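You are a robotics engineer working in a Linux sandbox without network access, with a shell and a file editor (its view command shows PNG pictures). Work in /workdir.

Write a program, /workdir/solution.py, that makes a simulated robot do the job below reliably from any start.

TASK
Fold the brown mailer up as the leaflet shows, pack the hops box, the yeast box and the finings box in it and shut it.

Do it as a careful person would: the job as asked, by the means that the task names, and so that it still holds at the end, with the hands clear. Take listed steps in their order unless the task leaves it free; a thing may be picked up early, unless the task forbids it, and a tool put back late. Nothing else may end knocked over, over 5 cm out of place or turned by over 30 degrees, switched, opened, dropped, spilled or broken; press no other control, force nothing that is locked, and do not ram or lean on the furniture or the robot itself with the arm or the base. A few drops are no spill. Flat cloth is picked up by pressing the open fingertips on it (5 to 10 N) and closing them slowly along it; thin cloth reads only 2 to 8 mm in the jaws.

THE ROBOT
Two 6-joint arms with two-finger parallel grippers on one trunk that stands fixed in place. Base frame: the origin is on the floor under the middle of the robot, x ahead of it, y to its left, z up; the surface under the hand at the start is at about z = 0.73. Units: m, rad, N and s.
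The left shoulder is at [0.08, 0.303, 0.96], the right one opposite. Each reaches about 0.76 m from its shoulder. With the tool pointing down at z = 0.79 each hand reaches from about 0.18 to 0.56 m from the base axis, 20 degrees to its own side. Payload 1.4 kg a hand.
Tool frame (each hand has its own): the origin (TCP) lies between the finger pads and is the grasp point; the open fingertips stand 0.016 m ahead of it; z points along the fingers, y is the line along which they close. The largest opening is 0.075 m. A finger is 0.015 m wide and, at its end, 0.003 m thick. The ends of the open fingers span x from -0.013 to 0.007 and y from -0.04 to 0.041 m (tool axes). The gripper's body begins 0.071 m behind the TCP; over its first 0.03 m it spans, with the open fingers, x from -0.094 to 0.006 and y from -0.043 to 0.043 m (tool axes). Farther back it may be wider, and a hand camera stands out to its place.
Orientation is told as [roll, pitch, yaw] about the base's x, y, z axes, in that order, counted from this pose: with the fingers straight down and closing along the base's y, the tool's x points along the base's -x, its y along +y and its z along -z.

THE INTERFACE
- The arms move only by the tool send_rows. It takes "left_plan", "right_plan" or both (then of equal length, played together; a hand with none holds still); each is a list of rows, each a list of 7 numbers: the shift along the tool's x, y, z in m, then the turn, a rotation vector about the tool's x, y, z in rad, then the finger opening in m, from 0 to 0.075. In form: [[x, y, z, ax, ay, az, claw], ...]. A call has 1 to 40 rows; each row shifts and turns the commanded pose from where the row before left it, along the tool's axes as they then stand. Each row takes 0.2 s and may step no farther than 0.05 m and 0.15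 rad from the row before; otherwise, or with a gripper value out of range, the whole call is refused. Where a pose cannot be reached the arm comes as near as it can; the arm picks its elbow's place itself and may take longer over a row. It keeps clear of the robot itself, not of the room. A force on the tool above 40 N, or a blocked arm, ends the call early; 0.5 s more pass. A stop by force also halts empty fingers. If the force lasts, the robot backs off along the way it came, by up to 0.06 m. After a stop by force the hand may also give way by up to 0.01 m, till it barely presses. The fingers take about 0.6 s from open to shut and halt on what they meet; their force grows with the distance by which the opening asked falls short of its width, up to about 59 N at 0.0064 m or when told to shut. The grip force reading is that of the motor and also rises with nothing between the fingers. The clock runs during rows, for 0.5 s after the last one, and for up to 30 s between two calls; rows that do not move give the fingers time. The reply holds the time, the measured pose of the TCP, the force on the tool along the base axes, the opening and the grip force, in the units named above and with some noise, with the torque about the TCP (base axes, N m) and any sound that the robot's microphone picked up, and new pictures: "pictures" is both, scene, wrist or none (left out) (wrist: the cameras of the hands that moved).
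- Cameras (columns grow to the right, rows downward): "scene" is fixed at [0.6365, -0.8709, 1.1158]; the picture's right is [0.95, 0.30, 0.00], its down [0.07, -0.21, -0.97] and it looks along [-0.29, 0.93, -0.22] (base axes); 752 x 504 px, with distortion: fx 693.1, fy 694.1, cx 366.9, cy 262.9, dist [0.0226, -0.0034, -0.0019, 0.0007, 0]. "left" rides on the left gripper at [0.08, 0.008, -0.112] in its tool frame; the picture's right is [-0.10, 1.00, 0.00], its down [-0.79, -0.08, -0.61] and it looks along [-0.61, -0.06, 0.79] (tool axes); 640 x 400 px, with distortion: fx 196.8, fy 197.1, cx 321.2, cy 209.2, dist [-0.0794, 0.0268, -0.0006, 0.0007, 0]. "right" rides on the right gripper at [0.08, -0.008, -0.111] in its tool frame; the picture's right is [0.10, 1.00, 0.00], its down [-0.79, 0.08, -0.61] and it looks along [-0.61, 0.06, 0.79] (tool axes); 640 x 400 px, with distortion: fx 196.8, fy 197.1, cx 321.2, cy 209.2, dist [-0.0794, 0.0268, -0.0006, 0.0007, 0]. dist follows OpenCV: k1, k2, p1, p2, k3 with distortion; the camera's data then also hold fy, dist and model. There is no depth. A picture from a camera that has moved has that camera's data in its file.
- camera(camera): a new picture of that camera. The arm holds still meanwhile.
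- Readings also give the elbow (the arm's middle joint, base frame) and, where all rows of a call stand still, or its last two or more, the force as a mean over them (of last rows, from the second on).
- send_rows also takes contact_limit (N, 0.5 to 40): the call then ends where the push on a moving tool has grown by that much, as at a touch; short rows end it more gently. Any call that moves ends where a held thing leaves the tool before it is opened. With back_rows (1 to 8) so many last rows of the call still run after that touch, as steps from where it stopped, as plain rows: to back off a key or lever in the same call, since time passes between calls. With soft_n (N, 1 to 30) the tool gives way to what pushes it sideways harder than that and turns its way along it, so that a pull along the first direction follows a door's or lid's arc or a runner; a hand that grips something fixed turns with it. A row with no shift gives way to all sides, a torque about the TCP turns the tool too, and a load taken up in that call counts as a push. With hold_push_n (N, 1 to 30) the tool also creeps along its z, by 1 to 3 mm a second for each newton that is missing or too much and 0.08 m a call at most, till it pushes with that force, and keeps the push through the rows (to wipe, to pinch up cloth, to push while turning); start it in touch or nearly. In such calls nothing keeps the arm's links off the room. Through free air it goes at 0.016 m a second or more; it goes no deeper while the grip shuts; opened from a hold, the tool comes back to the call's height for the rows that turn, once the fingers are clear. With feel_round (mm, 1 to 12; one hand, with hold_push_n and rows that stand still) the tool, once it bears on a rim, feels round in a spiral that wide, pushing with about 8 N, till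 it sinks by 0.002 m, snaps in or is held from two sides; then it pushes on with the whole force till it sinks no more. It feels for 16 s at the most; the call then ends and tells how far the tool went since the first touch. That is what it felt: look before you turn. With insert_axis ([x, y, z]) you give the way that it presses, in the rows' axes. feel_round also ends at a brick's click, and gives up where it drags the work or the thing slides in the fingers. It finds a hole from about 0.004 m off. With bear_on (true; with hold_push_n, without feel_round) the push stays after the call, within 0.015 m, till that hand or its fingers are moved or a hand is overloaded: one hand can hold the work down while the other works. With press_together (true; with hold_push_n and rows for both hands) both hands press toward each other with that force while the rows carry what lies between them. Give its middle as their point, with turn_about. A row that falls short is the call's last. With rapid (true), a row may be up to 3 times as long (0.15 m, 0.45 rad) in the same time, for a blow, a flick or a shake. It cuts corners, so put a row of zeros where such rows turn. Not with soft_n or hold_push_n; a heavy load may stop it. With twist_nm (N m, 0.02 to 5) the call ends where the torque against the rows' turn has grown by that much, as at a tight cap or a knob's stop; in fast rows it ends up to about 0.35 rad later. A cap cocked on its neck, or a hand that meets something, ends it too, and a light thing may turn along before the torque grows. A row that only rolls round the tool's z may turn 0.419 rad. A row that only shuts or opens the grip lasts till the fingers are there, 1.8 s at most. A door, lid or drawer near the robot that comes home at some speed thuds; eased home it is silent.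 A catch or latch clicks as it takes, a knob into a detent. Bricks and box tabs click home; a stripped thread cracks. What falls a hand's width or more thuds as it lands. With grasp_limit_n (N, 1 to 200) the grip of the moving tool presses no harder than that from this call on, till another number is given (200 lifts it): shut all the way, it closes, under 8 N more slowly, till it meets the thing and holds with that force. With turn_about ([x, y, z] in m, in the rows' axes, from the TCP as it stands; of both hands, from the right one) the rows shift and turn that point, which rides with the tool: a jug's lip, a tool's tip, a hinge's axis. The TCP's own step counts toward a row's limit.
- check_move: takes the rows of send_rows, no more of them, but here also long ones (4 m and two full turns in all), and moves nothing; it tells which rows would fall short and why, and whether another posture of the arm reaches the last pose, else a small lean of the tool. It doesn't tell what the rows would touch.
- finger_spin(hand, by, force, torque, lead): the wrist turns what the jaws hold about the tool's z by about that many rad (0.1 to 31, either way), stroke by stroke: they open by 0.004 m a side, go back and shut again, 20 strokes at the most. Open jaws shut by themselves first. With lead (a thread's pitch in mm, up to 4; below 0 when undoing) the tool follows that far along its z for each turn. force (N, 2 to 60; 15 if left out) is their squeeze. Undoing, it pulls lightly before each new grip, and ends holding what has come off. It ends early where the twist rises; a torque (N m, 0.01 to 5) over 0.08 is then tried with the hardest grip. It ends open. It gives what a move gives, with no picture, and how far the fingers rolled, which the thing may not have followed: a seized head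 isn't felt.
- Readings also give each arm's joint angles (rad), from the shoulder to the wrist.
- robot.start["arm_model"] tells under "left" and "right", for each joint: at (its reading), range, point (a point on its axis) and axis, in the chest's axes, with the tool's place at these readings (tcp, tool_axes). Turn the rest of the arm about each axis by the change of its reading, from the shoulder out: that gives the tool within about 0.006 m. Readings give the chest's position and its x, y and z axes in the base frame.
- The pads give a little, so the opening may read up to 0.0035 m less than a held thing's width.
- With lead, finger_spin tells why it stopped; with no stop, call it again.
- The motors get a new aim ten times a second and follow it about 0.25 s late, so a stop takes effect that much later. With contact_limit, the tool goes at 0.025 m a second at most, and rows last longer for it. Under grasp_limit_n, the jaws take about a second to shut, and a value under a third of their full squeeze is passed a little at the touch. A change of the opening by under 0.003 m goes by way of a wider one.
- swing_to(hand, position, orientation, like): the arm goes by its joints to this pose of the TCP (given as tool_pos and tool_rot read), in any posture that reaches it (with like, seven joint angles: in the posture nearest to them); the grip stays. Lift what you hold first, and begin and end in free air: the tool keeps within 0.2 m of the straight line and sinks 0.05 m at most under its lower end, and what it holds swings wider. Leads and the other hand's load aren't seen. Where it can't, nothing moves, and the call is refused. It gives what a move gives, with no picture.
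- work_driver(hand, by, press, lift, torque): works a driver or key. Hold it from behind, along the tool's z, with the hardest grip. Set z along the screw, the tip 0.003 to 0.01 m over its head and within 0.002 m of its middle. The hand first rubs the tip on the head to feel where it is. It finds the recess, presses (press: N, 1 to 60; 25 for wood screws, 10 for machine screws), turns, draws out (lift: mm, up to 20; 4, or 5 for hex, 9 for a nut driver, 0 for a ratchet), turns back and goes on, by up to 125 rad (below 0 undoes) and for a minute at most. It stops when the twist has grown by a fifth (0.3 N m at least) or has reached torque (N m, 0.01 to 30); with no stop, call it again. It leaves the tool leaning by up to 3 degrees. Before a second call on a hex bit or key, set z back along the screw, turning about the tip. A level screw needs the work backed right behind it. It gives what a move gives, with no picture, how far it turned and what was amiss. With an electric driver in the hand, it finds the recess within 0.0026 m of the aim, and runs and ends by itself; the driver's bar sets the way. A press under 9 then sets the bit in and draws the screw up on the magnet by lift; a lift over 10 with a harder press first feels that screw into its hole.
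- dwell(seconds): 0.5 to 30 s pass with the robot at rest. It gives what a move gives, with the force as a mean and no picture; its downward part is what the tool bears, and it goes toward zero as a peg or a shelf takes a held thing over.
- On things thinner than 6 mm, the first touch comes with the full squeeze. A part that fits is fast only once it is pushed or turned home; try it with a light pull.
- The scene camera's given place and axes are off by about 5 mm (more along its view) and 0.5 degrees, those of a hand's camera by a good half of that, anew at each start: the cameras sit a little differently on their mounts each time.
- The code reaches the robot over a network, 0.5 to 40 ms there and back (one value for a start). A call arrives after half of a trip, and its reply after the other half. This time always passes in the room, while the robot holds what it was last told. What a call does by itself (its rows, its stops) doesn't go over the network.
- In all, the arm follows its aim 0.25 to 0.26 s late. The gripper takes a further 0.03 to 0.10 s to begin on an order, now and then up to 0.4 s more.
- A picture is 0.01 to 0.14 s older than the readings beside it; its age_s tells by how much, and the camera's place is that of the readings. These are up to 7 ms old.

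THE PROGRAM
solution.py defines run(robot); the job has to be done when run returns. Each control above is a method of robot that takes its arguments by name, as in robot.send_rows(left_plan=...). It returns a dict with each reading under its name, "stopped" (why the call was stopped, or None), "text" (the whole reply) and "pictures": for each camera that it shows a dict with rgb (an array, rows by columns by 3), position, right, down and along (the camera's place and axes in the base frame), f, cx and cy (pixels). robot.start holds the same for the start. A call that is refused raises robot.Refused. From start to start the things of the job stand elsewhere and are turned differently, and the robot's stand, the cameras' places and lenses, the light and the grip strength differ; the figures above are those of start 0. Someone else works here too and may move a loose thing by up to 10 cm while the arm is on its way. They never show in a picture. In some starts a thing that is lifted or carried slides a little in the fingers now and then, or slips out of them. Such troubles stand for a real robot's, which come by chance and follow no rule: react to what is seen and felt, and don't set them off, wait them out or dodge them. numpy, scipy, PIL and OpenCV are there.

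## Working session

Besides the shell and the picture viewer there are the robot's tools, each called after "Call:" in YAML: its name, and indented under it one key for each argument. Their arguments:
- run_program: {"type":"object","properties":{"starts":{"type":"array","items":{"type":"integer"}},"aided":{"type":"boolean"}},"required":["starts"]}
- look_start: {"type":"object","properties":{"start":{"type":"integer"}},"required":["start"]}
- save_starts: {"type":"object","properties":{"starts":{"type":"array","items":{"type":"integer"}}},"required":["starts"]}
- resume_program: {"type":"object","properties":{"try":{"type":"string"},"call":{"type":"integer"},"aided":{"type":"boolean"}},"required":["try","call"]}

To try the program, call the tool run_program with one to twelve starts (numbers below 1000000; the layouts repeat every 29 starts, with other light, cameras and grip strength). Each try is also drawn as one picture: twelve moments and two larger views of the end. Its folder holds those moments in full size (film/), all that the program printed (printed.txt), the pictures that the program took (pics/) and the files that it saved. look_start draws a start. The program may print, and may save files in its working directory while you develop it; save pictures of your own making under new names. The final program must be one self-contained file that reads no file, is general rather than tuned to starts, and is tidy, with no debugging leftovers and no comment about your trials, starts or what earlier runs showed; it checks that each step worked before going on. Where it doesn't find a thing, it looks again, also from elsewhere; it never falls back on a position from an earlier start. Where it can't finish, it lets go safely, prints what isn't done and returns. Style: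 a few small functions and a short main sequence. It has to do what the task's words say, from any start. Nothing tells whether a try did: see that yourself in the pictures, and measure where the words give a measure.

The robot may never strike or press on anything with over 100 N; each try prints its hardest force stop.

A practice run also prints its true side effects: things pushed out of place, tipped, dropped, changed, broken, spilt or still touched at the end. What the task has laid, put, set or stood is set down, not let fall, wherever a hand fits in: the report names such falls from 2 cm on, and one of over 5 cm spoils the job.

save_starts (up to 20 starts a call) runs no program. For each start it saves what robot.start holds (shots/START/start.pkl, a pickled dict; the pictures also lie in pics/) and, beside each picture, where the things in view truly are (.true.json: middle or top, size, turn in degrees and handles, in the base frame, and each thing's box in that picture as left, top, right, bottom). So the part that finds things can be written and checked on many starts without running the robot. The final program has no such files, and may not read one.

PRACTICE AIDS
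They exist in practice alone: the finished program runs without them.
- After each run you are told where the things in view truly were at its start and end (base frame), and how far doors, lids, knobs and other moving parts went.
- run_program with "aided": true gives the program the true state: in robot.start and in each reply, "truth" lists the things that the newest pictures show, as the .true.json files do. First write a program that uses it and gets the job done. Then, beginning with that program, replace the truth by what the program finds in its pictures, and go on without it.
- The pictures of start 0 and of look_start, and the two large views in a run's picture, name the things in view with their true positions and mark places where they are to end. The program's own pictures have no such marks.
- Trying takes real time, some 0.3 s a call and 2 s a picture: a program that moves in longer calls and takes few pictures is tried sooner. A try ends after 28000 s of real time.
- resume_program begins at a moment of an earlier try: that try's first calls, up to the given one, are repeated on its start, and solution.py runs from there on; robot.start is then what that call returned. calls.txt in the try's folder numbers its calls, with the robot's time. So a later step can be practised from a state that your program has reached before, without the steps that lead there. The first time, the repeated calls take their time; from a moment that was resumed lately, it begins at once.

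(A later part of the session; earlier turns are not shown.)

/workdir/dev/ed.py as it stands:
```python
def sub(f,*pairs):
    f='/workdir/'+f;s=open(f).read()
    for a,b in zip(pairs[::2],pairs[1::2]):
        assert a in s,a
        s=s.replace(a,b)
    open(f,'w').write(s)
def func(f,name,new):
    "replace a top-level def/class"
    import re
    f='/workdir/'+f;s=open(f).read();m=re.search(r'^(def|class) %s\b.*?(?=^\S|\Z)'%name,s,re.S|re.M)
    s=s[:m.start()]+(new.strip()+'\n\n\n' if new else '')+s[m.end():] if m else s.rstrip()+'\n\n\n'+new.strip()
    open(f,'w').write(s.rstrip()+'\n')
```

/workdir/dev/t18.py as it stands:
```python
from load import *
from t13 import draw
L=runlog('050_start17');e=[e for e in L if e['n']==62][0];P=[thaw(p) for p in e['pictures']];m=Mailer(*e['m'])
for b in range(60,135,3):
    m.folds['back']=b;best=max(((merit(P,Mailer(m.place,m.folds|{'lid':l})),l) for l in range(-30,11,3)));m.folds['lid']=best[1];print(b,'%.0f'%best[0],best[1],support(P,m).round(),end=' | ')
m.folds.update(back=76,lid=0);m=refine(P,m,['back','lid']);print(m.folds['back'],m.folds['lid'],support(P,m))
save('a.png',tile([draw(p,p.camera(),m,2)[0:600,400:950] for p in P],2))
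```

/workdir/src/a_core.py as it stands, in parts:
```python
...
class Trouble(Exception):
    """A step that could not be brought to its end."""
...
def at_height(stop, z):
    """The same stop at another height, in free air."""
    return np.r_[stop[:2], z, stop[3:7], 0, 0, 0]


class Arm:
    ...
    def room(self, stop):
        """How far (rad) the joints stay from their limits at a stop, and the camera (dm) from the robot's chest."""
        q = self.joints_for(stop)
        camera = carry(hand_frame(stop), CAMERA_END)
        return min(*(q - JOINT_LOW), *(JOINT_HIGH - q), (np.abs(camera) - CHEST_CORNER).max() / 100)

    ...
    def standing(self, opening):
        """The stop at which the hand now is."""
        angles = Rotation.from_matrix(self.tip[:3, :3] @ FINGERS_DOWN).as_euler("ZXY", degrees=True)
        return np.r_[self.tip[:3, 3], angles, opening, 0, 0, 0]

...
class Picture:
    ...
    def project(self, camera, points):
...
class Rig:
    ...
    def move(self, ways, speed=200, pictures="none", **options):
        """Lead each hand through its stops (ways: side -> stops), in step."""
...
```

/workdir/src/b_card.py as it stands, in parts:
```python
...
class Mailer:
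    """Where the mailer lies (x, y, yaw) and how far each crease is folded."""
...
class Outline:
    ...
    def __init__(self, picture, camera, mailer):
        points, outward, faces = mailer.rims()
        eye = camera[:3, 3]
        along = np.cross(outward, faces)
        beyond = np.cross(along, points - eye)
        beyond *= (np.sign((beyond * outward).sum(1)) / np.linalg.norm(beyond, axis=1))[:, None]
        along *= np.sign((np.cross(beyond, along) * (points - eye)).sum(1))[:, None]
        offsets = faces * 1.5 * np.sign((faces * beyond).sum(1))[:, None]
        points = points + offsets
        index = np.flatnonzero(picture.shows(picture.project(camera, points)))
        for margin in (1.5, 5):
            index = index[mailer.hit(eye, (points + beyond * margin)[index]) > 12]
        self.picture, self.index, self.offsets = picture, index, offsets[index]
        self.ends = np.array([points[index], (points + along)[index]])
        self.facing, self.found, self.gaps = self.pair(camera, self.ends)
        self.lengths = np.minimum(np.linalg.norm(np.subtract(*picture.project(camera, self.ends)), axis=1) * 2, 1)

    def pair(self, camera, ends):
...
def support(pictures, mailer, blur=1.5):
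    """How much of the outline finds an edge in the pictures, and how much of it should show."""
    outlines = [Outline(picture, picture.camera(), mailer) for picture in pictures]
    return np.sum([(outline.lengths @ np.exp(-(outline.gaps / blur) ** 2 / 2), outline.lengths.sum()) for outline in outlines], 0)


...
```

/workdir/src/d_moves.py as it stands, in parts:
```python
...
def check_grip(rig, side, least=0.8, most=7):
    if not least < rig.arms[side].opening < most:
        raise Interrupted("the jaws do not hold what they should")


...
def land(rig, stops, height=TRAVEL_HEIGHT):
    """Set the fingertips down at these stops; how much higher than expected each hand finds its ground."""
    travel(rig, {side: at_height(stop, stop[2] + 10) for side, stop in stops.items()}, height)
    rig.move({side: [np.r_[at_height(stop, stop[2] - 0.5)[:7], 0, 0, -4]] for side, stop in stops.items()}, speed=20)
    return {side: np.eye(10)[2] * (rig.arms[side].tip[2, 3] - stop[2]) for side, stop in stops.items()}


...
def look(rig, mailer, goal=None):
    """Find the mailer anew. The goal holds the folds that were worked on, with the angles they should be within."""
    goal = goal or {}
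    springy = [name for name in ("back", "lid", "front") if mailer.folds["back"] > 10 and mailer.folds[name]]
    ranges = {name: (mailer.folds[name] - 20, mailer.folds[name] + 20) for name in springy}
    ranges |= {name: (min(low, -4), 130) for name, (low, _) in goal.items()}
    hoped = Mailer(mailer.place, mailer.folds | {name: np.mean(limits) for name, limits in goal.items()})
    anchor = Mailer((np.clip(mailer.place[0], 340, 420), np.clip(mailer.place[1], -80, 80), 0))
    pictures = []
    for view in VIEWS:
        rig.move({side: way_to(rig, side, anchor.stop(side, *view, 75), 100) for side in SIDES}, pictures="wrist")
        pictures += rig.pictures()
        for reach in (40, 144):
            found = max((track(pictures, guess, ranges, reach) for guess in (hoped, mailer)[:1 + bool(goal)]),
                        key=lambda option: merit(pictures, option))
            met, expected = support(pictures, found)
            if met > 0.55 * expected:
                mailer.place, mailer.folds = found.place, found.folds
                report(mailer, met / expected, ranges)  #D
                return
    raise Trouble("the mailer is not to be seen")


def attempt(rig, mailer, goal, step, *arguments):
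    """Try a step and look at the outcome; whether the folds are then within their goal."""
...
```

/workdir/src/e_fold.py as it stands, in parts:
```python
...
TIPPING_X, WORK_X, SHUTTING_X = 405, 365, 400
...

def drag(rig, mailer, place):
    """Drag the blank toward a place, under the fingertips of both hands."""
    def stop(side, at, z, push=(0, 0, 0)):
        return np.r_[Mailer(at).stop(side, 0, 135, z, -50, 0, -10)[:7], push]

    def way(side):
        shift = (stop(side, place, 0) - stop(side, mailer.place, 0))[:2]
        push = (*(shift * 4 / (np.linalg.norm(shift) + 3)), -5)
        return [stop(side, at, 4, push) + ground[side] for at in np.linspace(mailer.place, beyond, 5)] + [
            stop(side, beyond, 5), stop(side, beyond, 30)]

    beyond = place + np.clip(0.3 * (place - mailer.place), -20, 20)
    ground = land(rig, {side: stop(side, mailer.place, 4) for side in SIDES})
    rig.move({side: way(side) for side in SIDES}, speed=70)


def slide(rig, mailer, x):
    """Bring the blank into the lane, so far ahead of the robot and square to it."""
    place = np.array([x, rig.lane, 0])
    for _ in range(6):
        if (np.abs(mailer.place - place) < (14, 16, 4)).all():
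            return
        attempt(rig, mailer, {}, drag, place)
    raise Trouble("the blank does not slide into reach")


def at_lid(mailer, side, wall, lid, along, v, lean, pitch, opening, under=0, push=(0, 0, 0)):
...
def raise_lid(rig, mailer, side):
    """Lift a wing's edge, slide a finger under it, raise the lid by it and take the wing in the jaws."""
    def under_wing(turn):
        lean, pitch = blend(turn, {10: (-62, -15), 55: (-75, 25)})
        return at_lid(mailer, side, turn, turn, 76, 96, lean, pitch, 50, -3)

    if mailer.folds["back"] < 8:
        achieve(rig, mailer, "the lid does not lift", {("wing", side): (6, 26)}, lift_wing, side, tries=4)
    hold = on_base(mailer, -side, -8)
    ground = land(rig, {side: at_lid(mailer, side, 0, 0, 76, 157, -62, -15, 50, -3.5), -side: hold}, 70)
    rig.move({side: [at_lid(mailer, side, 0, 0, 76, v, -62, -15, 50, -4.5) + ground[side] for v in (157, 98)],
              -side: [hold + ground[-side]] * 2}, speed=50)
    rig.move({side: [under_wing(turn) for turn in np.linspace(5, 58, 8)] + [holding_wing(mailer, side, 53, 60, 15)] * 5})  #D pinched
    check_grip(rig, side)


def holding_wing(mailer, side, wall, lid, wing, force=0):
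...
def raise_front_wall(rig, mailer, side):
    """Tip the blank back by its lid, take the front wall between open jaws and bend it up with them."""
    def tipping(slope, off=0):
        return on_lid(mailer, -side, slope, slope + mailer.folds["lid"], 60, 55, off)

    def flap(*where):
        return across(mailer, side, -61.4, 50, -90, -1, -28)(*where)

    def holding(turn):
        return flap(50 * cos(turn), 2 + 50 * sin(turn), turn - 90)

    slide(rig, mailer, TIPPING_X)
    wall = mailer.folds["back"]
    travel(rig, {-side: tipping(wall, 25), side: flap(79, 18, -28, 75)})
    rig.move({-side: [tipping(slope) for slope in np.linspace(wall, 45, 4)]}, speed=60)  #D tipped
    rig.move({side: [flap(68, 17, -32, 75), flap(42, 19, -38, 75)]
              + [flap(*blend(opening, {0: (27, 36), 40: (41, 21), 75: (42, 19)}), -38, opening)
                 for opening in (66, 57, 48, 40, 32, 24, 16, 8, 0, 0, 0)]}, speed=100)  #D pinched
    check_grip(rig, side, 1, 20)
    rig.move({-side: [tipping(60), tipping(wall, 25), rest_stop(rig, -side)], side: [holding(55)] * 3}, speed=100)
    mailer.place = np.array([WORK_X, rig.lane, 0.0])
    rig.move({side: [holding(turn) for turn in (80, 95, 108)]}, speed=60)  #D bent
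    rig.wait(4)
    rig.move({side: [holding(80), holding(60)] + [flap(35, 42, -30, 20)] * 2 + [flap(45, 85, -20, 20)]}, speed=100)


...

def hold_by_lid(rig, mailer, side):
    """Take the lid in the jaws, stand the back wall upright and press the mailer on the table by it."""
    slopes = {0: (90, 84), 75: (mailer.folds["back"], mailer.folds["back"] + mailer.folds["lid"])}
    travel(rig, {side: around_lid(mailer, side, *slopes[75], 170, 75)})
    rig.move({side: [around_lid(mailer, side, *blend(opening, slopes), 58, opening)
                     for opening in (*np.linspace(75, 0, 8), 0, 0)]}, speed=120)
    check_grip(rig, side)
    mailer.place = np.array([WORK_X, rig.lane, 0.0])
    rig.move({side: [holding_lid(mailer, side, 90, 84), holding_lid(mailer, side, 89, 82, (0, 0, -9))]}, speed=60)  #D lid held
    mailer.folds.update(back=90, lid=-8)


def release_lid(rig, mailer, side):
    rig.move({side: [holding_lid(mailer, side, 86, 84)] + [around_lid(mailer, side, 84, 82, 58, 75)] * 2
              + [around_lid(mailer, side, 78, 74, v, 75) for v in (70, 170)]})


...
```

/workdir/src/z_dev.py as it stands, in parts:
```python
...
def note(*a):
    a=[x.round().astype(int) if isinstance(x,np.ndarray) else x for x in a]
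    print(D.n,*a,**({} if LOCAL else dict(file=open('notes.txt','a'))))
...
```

View /workdir/v/a.png

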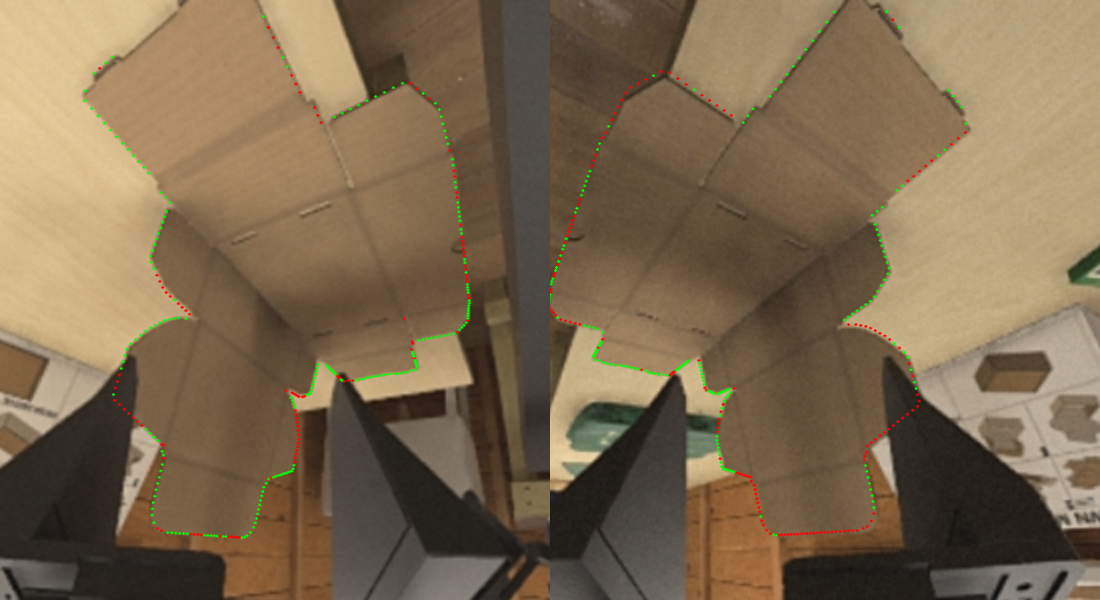

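```bash
cd /workdir/dev; python - <<'E'
from ed import *
sub('src/b_card.py','''        self.lengths = np.minimum(np.linalg.norm(np.subtract(*picture.project(camera, self.ends)), axis=1) * 2, 1)
''','''        rays = points[index] - eye
        face_on = np.abs((faces[index] * rays).sum(1)) / np.linalg.norm(rays, axis=1)
        length = np.linalg.norm(np.subtract(*picture.project(camera, self.ends)), axis=1)
        self.weights = np.minimum(2 * length, 1) * np.minimum(5 * face_on, 1)
''','outline.lengths','outline.weights')
sub('src/d_moves.py','{name: (min(low, -4), 130) for name, (low, _) in goal.items()}','{name: (min(low, -4), high + 26) for name, (low, high) in goal.items()}')
func('src/e_fold.py','drag','''
def drag(rig, mailer, place):
    """Drag the flat blank toward a place, under the fingertips of both hands."""
    def stop(side, spot, at, z=4, push=(0, 0, 0)):
        return np.r_[Mailer(at).stop(side, *spot, z)[:3], -70 * side, 0, -10, 0, push]

    def easiest(side):
        return max(((40, 135), (-30, 135), (95, 120), (190, 115)),
                   key=lambda spot: min(0.3, *(rig.arms[side].room(stop(side, spot, at)) for at in (mailer.place, place))))

    def way(side):
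        shift = (stop(side, spots[side], place) - stop(side, spots[side], mailer.place))[:2]
        ahead = shift / (np.linalg.norm(shift) + 3)
        lead = np.r_[ahead * 6, np.zeros(8)] + ground[side]
        return [stop(side, spots[side], at, 4, (*ahead * 3, -7)) + lead for at in np.linspace(mailer.place, beyond, 5)]

    spots, beyond = {side: easiest(side) for side in SIDES}, place + np.clip(0.3 * (place - mailer.place), -25, 25)
    ground = land(rig, {side: stop(side, spots[side], mailer.place) for side in SIDES})
    note("drag", spots, [ground[side][2].round(1) for side in SIDES])  #D
    rig.move({side: way(side) for side in SIDES}, speed=70)  #D dragged
    rig.move({side: [at_height(arm.standing(0), z) for z in (6, 30)] for side, arm in rig.arms.items()})
''')
func('src/e_fold.py','slide','''
def slide(rig, mailer, x):
    """Bring the flat blank into the lane, so far ahead of the robot and square to it."""
    place = np.array([x, rig.lane, 0])
    for leeway in np.linspace(1, 2, 7):
        if (np.abs(mailer.place - place) < leeway * np.array([12, 16, 4.5])).all():
            return
        attempt(rig, mailer, {}, drag, place)
    raise Trouble("the blank does not slide into reach")
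''')
sub('src/e_fold.py','''    slide(rig, mailer, TIPPING_X)
''','''    hold_by_lid(rig, mailer, -side, TIPPING_X)
    release_lid(rig, mailer, -side)
    look(rig, mailer)
''','def hold_by_lid(rig, mailer, side):','def hold_by_lid(rig, mailer, side, x=WORK_X):',
'''    check_grip(rig, side)
    mailer.place = np.array([WORK_X, rig.lane, 0.0])
    rig.move({side: [holding_lid''','''    check_grip(rig, side)
    mailer.place = np.array([x, rig.lane, 0.0])
    rig.move({side: [holding_lid''','stand the back wall upright and press the mailer on the table by it.','stand the back wall upright, and by it bring the mailer to its place and press it down.')
E
python t18.py; cd ..; ./mk x21
```

```text
60 38 -30 [208. 485.] | 63 42 -6 [218. 502.] | 66 56 9 [231. 501.] | 69 87 9 [262. 500.] | 72 138 9 [313. 500.] | 75 146 3 [321. 500.] | 78 143 0 [317. 500.] | 81 122 -6 [296. 500.] | 84 103 -9 [277. 498.] | 87 76 -15 [250. 498.] | 90 71 -18 [245. 497.] | 93 56 -21 [230. 497.] | 96 55 -27 [229. 497.] | 99 47 -30 [220. 497.] | 102 39 -18 [211. 493.] | 105 41 -24 [217. 502.] | 108 35 -27 [211. 503.] | 111 28 -30 [212. 524.] | 114 26 -24 [213. 532.] | 117 33 9 [193. 455.] | 120 58 9 [192. 383.] | 123 78 9 [201. 352.] | 126 99 3 [229. 369.] | 129 99 -3 [235. 389.] | 132 101 0 [251. 430.] | 75.75483770055934 3.030397281779207 [347.0391 500.5426]
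```

Call:
run_program:
  starts: [0,14,17,21]
  aided: true

```text
start 0: the program ran to its end; ended at 72 s after 22 calls; force stops 0; side effects: none; picture: runs/051_start0/film.png
truly, at the start (base frame, m): brown mailer middle [0.25, 0.151, 0.731], turned -47.0 degrees; hops box middle [0.127, 0.484, 0.738], turned -101.0 degrees; brown mailer inside top [0.253, 0.154, 0.733], turned -47.0 degrees; yeast box middle [0.581, 0.18, 0.738], turned -151.0 degrees; finings box middle [0.608, 0.26, 0.738], turned 143.0 degrees; brown mailer right front ear middle [0.265, -0.003, 0.731], turned to -0.0 degrees (shut 90.0, open 0.0); brown mailer right outer wall middle [0.341, 0.054, 0.731], turned to 0.0 degrees (shut 90.0, open 0.0); brown mailer right wall top middle [0.367, 0.027, 0.731], turned to 0.0 degrees (shut 90.0, open 0.0); brown mailer front wall middle [0.181, 0.085, 0.731], turned to 0.0 degrees (shut 90.0, open 0.0); brown mailer right inner wall middle [0.393, -0.001, 0.731], turned to 0.0 degrees (shut 90.0, open 0.0); brown mailer left lid wing middle [0.312, 0.364, 0.731], turned to 0.0 degrees (shut 90.0, open 0.0); brown mailer right back ear middle [0.403, 0.127, 0.731], turned to 0.0 degrees (shut 90.0, open 0.0); brown mailer left back ear middle [0.235, 0.305, 0.731], turned to 0.0 degrees (shut 90.0, open 0.0); brown mailer lid middle [0.389, 0.281, 0.731], turned to -0.0 degrees (shut 90.0, open 0.0); brown mailer back wall middle [0.32, 0.217, 0.731], turned to -0.0 degrees (shut 90.0, open 0.0); brown mailer tuck flap middle [0.455, 0.344, 0.731], turned to -0.0 degrees (shut 90.0, open 0.0)
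truly, at the end (base frame, m): brown mailer middle [0.25, 0.151, 0.731], turned -47.0 degrees; hops box middle [0.127, 0.484, 0.738], turned -101.0 degrees; brown mailer inside top [0.253, 0.154, 0.733], turned -47.0 degrees; yeast box middle [0.581, 0.18, 0.738], turned -151.0 degrees; finings box middle [0.608, 0.26, 0.738], turned 143.0 degrees; brown mailer left lid wing middle [0.312, 0.364, 0.731], turned to 0.0 degrees (shut 90.0, open 0.0); brown mailer left back ear middle [0.235, 0.305, 0.731], turned to 0.0 degrees (shut 90.0, open 0.0); leaflet middle [0.546, 0.526, 0.863], turned -46.0 degrees; brown mailer tuck flap middle [0.455, 0.344, 0.731], turned to -0.0 degrees (shut 90.0, open 0.0); brown mailer lid middle [0.389, 0.281, 0.731], turned to -0.0 degrees (shut 90.0, open 0.0); brown mailer left inner wall middle [0.108, 0.303, 0.731], turned to 0.0 degrees (shut 90.0, open 0.0); brown mailer left wall top middle [0.133, 0.276, 0.731], turned to 0.0 degrees (shut 90.0, open 0.0); brown mailer back wall middle [0.32, 0.217, 0.731], turned to -0.0 degrees (shut 90.0, open 0.0); brown mailer left outer wall middle [0.159, 0.248, 0.731], turned to 0.0 degrees (shut 90.0, open 0.0); brown mailer right lid wing middle [0.467, 0.2, 0.731], turned to 0.0 degrees (shut 90.0, open 0.0); brown mailer left front ear middle [0.097, 0.175, 0.731], turned to -0.0 degrees (shut 90.0, open 0.0)
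truly, parts that move: brown mailer right front ear turns from 90 (shut) to 0 (open) degrees: -0 at the start, -0 to -0 on the way, -0 at the end; brown mailer right outer wall turns from 90 (shut) to 0 (open) degrees: 0 at the start, 0 to 0 on the way, 0 at the end; brown mailer right wall top turns from 90 (shut) to 0 (open) degrees: 0 at the start, 0 to 0 on the way, 0 at the end; brown mailer front wall turns from 90 (shut) to 0 (open) degrees: 0 at the start, 0 to 0 on the way, 0 at the end; brown mailer right inner wall turns from 90 (shut) to 0 (open) degrees: 0 at the start, 0 to 0 on the way, 0 at the end; brown mailer left lid wing turns from 90 (shut) to 0 (open) degrees: 0 at the start, 0 to 0 on the way, 0 at the end; brown mailer right back ear turns from 90 (shut) to 0 (open) degrees: 0 at the start, 0 to 0 on the way, 0 at the end; brown mailer left back ear turns from 90 (shut) to 0 (open) degrees: 0 at the start, 0 to 0 on the way, 0 at the end
Stopped because the hops box is not to be seen. Not done: folding the mailer, packing the hops box, packing the finings box, packing the yeast box, shutting it.

start 14: the program ran to its end; ended at 541 s after 162 calls; force stops 0; side effects: none; picture: runs/051_start14/film.png
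truly, at the start (base frame, m): brown mailer middle [0.316, -0.143, 0.731], turned -107.0 degrees; hops box middle [0.542, 0.056, 0.738], turned 16.0 degrees; brown mailer inside top [0.32, -0.144, 0.733], turned -107.0 degrees; yeast box middle [0.487, -0.42, 0.738], turned 142.0 degrees; finings box middle [0.612, -0.379, 0.738], turned -79.0 degrees; brown mailer left front ear middle [0.262, 0.002, 0.731], turned to -0.0 degrees (shut 90.0, open 0.0); brown mailer left outer wall middle [0.356, -0.016, 0.731], turned to 0.0 degrees (shut 90.0, open 0.0); brown mailer front wall middle [0.225, -0.114, 0.731], turned to 0.0 degrees (shut 90.0, open 0.0); brown mailer left wall top middle [0.367, 0.02, 0.731], turned to 0.0 degrees (shut 90.0, open 0.0); brown mailer left inner wall middle [0.378, 0.056, 0.731], turned to 0.0 degrees (shut 90.0, open 0.0); brown mailer right outer wall middle [0.277, -0.27, 0.731], turned to 0.0 degrees (shut 90.0, open 0.0); brown mailer right wall top middle [0.266, -0.306, 0.731], turned to 0.0 degrees (shut 90.0, open 0.0); brown mailer left back ear middle [0.443, -0.054, 0.731], turned to 0.0 degrees (shut 90.0, open 0.0); brown mailer right inner wall middle [0.255, -0.342, 0.731], turned to 0.0 degrees (shut 90.0, open 0.0); brown mailer right back ear middle [0.371, -0.288, 0.731], turned to 0.0 degrees (shut 90.0, open 0.0); brown mailer right front ear middle [0.19, -0.232, 0.731], turned to -0.0 degrees (shut 90.0, open 0.0)
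truly, at the end (base frame, m): brown mailer middle [0.365, -0.026, 0.731], turned -90.0 degrees; hops box middle [0.663, 0.203, 0.738], turned -9.0 degrees; brown mailer inside top [0.369, -0.026, 0.733], turned -90.0 degrees; yeast box middle [0.487, -0.42, 0.738], turned 142.0 degrees; finings box middle [0.612, -0.379, 0.738], turned -79.0 degrees; brown mailer left inner wall middle [0.364, 0.131, 0.788], turned to 56.1 degrees (shut 90.0, open 0.0); brown mailer right lid wing middle [0.458, -0.138, 0.857], turned to 0.1 degrees (shut 90.0, open 0.0); brown mailer left wall top middle [0.364, 0.141, 0.753], turned to 38.1 degrees (shut 90.0, open 0.0); brown mailer left lid wing middle [0.457, 0.087, 0.857], turned to 0.5 degrees (shut 90.0, open 0.0); brown mailer left front ear middle [0.327, 0.071, 0.767], turned to 86.4 degrees (shut 90.0, open 0.0); brown mailer right front ear middle [0.328, -0.12, 0.767], turned to 93.0 degrees (shut 90.0, open 0.0); brown mailer right inner wall middle [0.366, -0.234, 0.733], turned to 0.4 degrees (shut 90.0, open 0.0); brown mailer right wall top middle [0.366, -0.197, 0.732], turned to 0.7 degrees (shut 90.0, open 0.0); brown mailer left outer wall middle [0.364, 0.106, 0.741], turned to 15.8 degrees (shut 90.0, open 0.0); brown mailer right back ear middle [0.408, -0.121, 0.77], turned to 89.9 degrees (shut 90.0, open 0.0); brown mailer right outer wall middle [0.365, -0.159, 0.732], turned to 0.5 degrees (shut 90.0, open 0.0)
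truly, parts that move: brown mailer left front ear turns from 90 (shut) to 0 (open) degrees: -0 at the start, -18.4 to 162.2 on the way, 86.4 at the end; brown mailer left outer wall turns from 90 (shut) to 0 (open) degrees: 0 at the start, -0.3 to 90.5 on the way, 15.8 at the end; brown mailer front wall turns from 90 (shut) to 0 (open) degrees: 0 at the start, 0 to 144.5 on the way, 84.6 at the end; brown mailer left wall top turns from 90 (shut) to 0 (open) degrees: 0 at the start, -0.4 to 70.2 on the way, 38.1 at the end; brown mailer left inner wall turns from 90 (shut) to 0 (open) degrees: 0 at the start, 0 to 111.3 on the way, 56.1 at the end; brown mailer right outer wall turns from 90 (shut) to 0 (open) degrees: 0 at the start, 0 to 7.2 on the way, 0.5 at the end; brown mailer right wall top turns from 90 (shut) to 0 (open) degrees: 0 at the start, -0.4 to 0.8 on the way, 0.7 at the end; brown mailer left back ear turns from 90 (shut) to 0 (open) degrees: 0 at the start, -1 to 153.2 on the way, 86.5 at the end
Stopped because a side wall does not lock. Not done: folding the mailer, packing the hops box, packing the finings box, packing the yeast box, shutting it.

start 17: the program ran to its end; ended at 606 s after 181 calls; force stops 0; side effects: none; picture: runs/051_start17/film.png
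truly, at the start (base frame, m): brown mailer middle [0.393, -0.004, 0.731], turned -126.0 degrees; hops box middle [0.641, 0.252, 0.738], turned 26.0 degrees; brown mailer inside top [0.396, -0.007, 0.733], turned -126.0 degrees; yeast box middle [0.52, -0.299, 0.738], turned -11.0 degrees; finings box middle [0.686, -0.301, 0.738], turned -73.0 degrees; brown mailer front wall middle [0.315, 0.052, 0.731], turned to 0.0 degrees (shut 90.0, open 0.0); brown mailer right inner wall middle [0.271, -0.173, 0.731], turned to 0.0 degrees (shut 90.0, open 0.0); brown mailer right back ear middle [0.398, -0.159, 0.731], turned to 0.0 degrees (shut 90.0, open 0.0); brown mailer right wall top middle [0.293, -0.143, 0.731], turned to 0.0 degrees (shut 90.0, open 0.0); brown mailer right outer wall middle [0.315, -0.112, 0.731], turned to 0.0 degrees (shut 90.0, open 0.0); brown mailer left front ear middle [0.388, 0.15, 0.731], turned to -0.0 degrees (shut 90.0, open 0.0); brown mailer right lid wing middle [0.482, -0.208, 0.731], turned to 0.0 degrees (shut 90.0, open 0.0); brown mailer left outer wall middle [0.471, 0.104, 0.731], turned to 0.0 degrees (shut 90.0, open 0.0); brown mailer right front ear middle [0.244, -0.048, 0.731], turned to -0.0 degrees (shut 90.0, open 0.0); brown mailer left wall top middle [0.493, 0.134, 0.731], turned to 0.0 degrees (shut 90.0, open 0.0); brown mailer back wall middle [0.471, -0.061, 0.731], turned to -0.0 degrees (shut 90.0, open 0.0)
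truly, at the end (base frame, m): brown mailer middle [0.354, 0.001, 0.731], turned -92.0 degrees; hops box middle [0.641, 0.252, 0.738], turned 26.0 degrees; brown mailer inside top [0.358, 0.001, 0.733], turned -92.0 degrees; yeast box middle [0.496, -0.304, 0.738], turned -4.0 degrees; finings box middle [0.651, -0.308, 0.738], turned -2.0 degrees; brown mailer left inner wall middle [0.358, 0.153, 0.791], turned to 68.0 degrees (shut 90.0, open 0.0); brown mailer left wall top middle [0.359, 0.166, 0.759], turned to 28.3 degrees (shut 90.0, open 0.0); brown mailer left front ear middle [0.318, 0.096, 0.768], turned to 92.5 degrees (shut 90.0, open 0.0); brown mailer right front ear middle [0.312, -0.091, 0.768], turned to 92.9 degrees (shut 90.0, open 0.0); brown mailer right lid wing middle [0.452, -0.114, 0.854], turned to 0.7 degrees (shut 90.0, open 0.0); brown mailer right inner wall middle [0.348, -0.207, 0.733], turned to 0.3 degrees (shut 90.0, open 0.0); brown mailer left outer wall middle [0.358, 0.132, 0.744], turned to 20.8 degrees (shut 90.0, open 0.0); brown mailer right wall top middle [0.349, -0.17, 0.732], turned to 0.4 degrees (shut 90.0, open 0.0); brown mailer left lid wing middle [0.459, 0.111, 0.854], turned to -1.9 degrees (shut 90.0, open 0.0); brown mailer right outer wall middle [0.35, -0.132, 0.732], turned to 0.3 degrees (shut 90.0, open 0.0); brown mailer right back ear middle [0.393, -0.095, 0.77], turned to 90.0 degrees (shut 90.0, open 0.0)
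truly, parts that move: brown mailer front wall turns from 90 (shut) to 0 (open) degrees: 0 at the start, 0 to 137.6 on the way, 81.5 at the end; brown mailer right inner wall turns from 90 (shut) to 0 (open) degrees: 0 at the start, 0 to 0.9 on the way, 0.3 at the end; brown mailer right back ear turns from 90 (shut) to 0 (open) degrees: 0 at the start, -4 to 153.8 on the way, 90 at the end; brown mailer right wall top turns from 90 (shut) to 0 (open) degrees: 0 at the start, -0.8 to 0.5 on the way, 0.4 at the end; brown mailer right outer wall turns from 90 (shut) to 0 (open) degrees: 0 at the start, -0.9 to 8.9 on the way, 0.3 at the end; brown mailer left front ear turns from 90 (shut) to 0 (open) degrees: -0 at the start, -4.2 to 160.1 on the way, 92.5 at the end; brown mailer right lid wing turns from 90 (shut) to 0 (open) degrees: 0 at the start, -0.1 to 0.7 on the way, 0.7 at the end; brown mailer left outer wall turns from 90 (shut) to 0 (open) degrees: 0 at the start, -0.1 to 89.9 on the way, 20.8 at the end
Stopped because a side wall does not lock. Not done: folding the mailer, packing the hops box, packing the finings box, packing the yeast box, shutting it.

start 21: the program ran to its end; ended at 561 s after 170 calls; force stops 1, the hardest at 40 N; side effects: none; picture: runs/051_start21/film.png
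truly, at the start (base frame, m): brown mailer middle [0.257, 0.035, 0.731], turned -86.0 degrees; hops box middle [0.352, 0.336, 0.738], turned 18.0 degrees; brown mailer inside top [0.26, 0.036, 0.733], turned -86.0 degrees; yeast box middle [0.49, -0.248, 0.738], turned 159.0 degrees; finings box middle [0.546, -0.092, 0.738], turned 88.0 degrees; brown mailer right outer wall middle [0.267, -0.097, 0.731], turned to 0.0 degrees (shut 90.0, open 0.0); brown mailer left outer wall middle [0.246, 0.168, 0.731], turned to 0.0 degrees (shut 90.0, open 0.0); brown mailer left wall top middle [0.244, 0.206, 0.731], turned to 0.0 degrees (shut 90.0, open 0.0); brown mailer right wall top middle [0.269, -0.135, 0.731], turned to 0.0 degrees (shut 90.0, open 0.0); brown mailer left back ear middle [0.342, 0.165, 0.731], turned to 0.0 degrees (shut 90.0, open 0.0); brown mailer left inner wall middle [0.241, 0.243, 0.731], turned to 0.0 degrees (shut 90.0, open 0.0); brown mailer right back ear middle [0.36, -0.08, 0.731], turned to 0.0 degrees (shut 90.0, open 0.0); brown mailer right inner wall middle [0.272, -0.172, 0.731], turned to 0.0 degrees (shut 90.0, open 0.0); brown mailer right front ear middle [0.171, -0.094, 0.731], turned to -0.0 degrees (shut 90.0, open 0.0); brown mailer left front ear middle [0.153, 0.151, 0.731], turned to -0.0 degrees (shut 90.0, open 0.0); brown mailer back wall middle [0.352, 0.043, 0.731], turned to -0.0 degrees (shut 90.0, open 0.0)
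truly, at the end (base frame, m): brown mailer middle [0.354, 0.004, 0.731], turned -90.0 degrees; hops box middle [0.352, 0.336, 0.738], turned 18.0 degrees; brown mailer inside top [0.358, 0.004, 0.733], turned -90.0 degrees; yeast box middle [0.534, -0.221, 0.738], turned -169.0 degrees; finings box middle [0.643, -0.217, 0.738], turned 8.0 degrees; brown mailer left inner wall middle [0.355, 0.159, 0.786], turned to 61.8 degrees (shut 90.0, open 0.0); brown mailer left lid wing middle [0.44, 0.116, 0.859], turned to -3.1 degrees (shut 90.0, open 0.0); brown mailer right lid wing middle [0.438, -0.109, 0.859], turned to 0.8 degrees (shut 90.0, open 0.0); brown mailer left front ear middle [0.316, 0.098, 0.768], turned to 91.2 degrees (shut 90.0, open 0.0); brown mailer right front ear middle [0.315, -0.09, 0.768], turned to 92.8 degrees (shut 90.0, open 0.0); brown mailer left outer wall middle [0.355, 0.136, 0.741], turned to 15.1 degrees (shut 90.0, open 0.0); brown mailer right inner wall middle [0.353, -0.204, 0.734], turned to 0.5 degrees (shut 90.0, open 0.0); brown mailer right wall top middle [0.354, -0.167, 0.732], turned to 0.6 degrees (shut 90.0, open 0.0); brown mailer left back ear middle [0.395, 0.098, 0.769], turned to 90.3 degrees (shut 90.0, open 0.0); brown mailer right outer wall middle [0.354, -0.129, 0.732], turned to 0.7 degrees (shut 90.0, open 0.0); brown mailer right back ear middle [0.394, -0.091, 0.769], turned to 90.5 degrees (shut 90.0, open 0.0)
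truly, parts that move: brown mailer right outer wall turns from 90 (shut) to 0 (open) degrees: 0 at the start, -1.3 to 8.6 on the way, 0.7 at the end; brown mailer left outer wall turns from 90 (shut) to 0 (open) degrees: 0 at the start, 0 to 90.4 on the way, 15.1 at the end; brown mailer left wall top turns from 90 (shut) to 0 (open) degrees: 0 at the start, 0 to 73.2 on the way, 37.7 at the end; brown mailer right wall top turns from 90 (shut) to 0 (open) degrees: 0 at the start, -0.8 to 0.6 on the way, 0.6 at the end; brown mailer left back ear turns from 90 (shut) to 0 (open) degrees: 0 at the start, -6.2 to 154.4 on the way, 90.3 at the end; brown mailer left inner wall turns from 90 (shut) to 0 (open) degrees: 0 at the start, 0 to 111.6 on the way, 61.8 at the end; brown mailer right back ear turns from 90 (shut) to 0 (open) degrees: 0 at the start, -6.2 to 155.1 on the way, 90.5 at the end; brown mailer right inner wall turns from 90 (shut) to 0 (open) degrees: 0 at the start, 0 to 0.9 on the way, 0.5 at the end
Stopped because a side wall does not lock. Not done: folding the mailer, packing the hops box, packing the finings box, packing the yeast box, shutting it.
```

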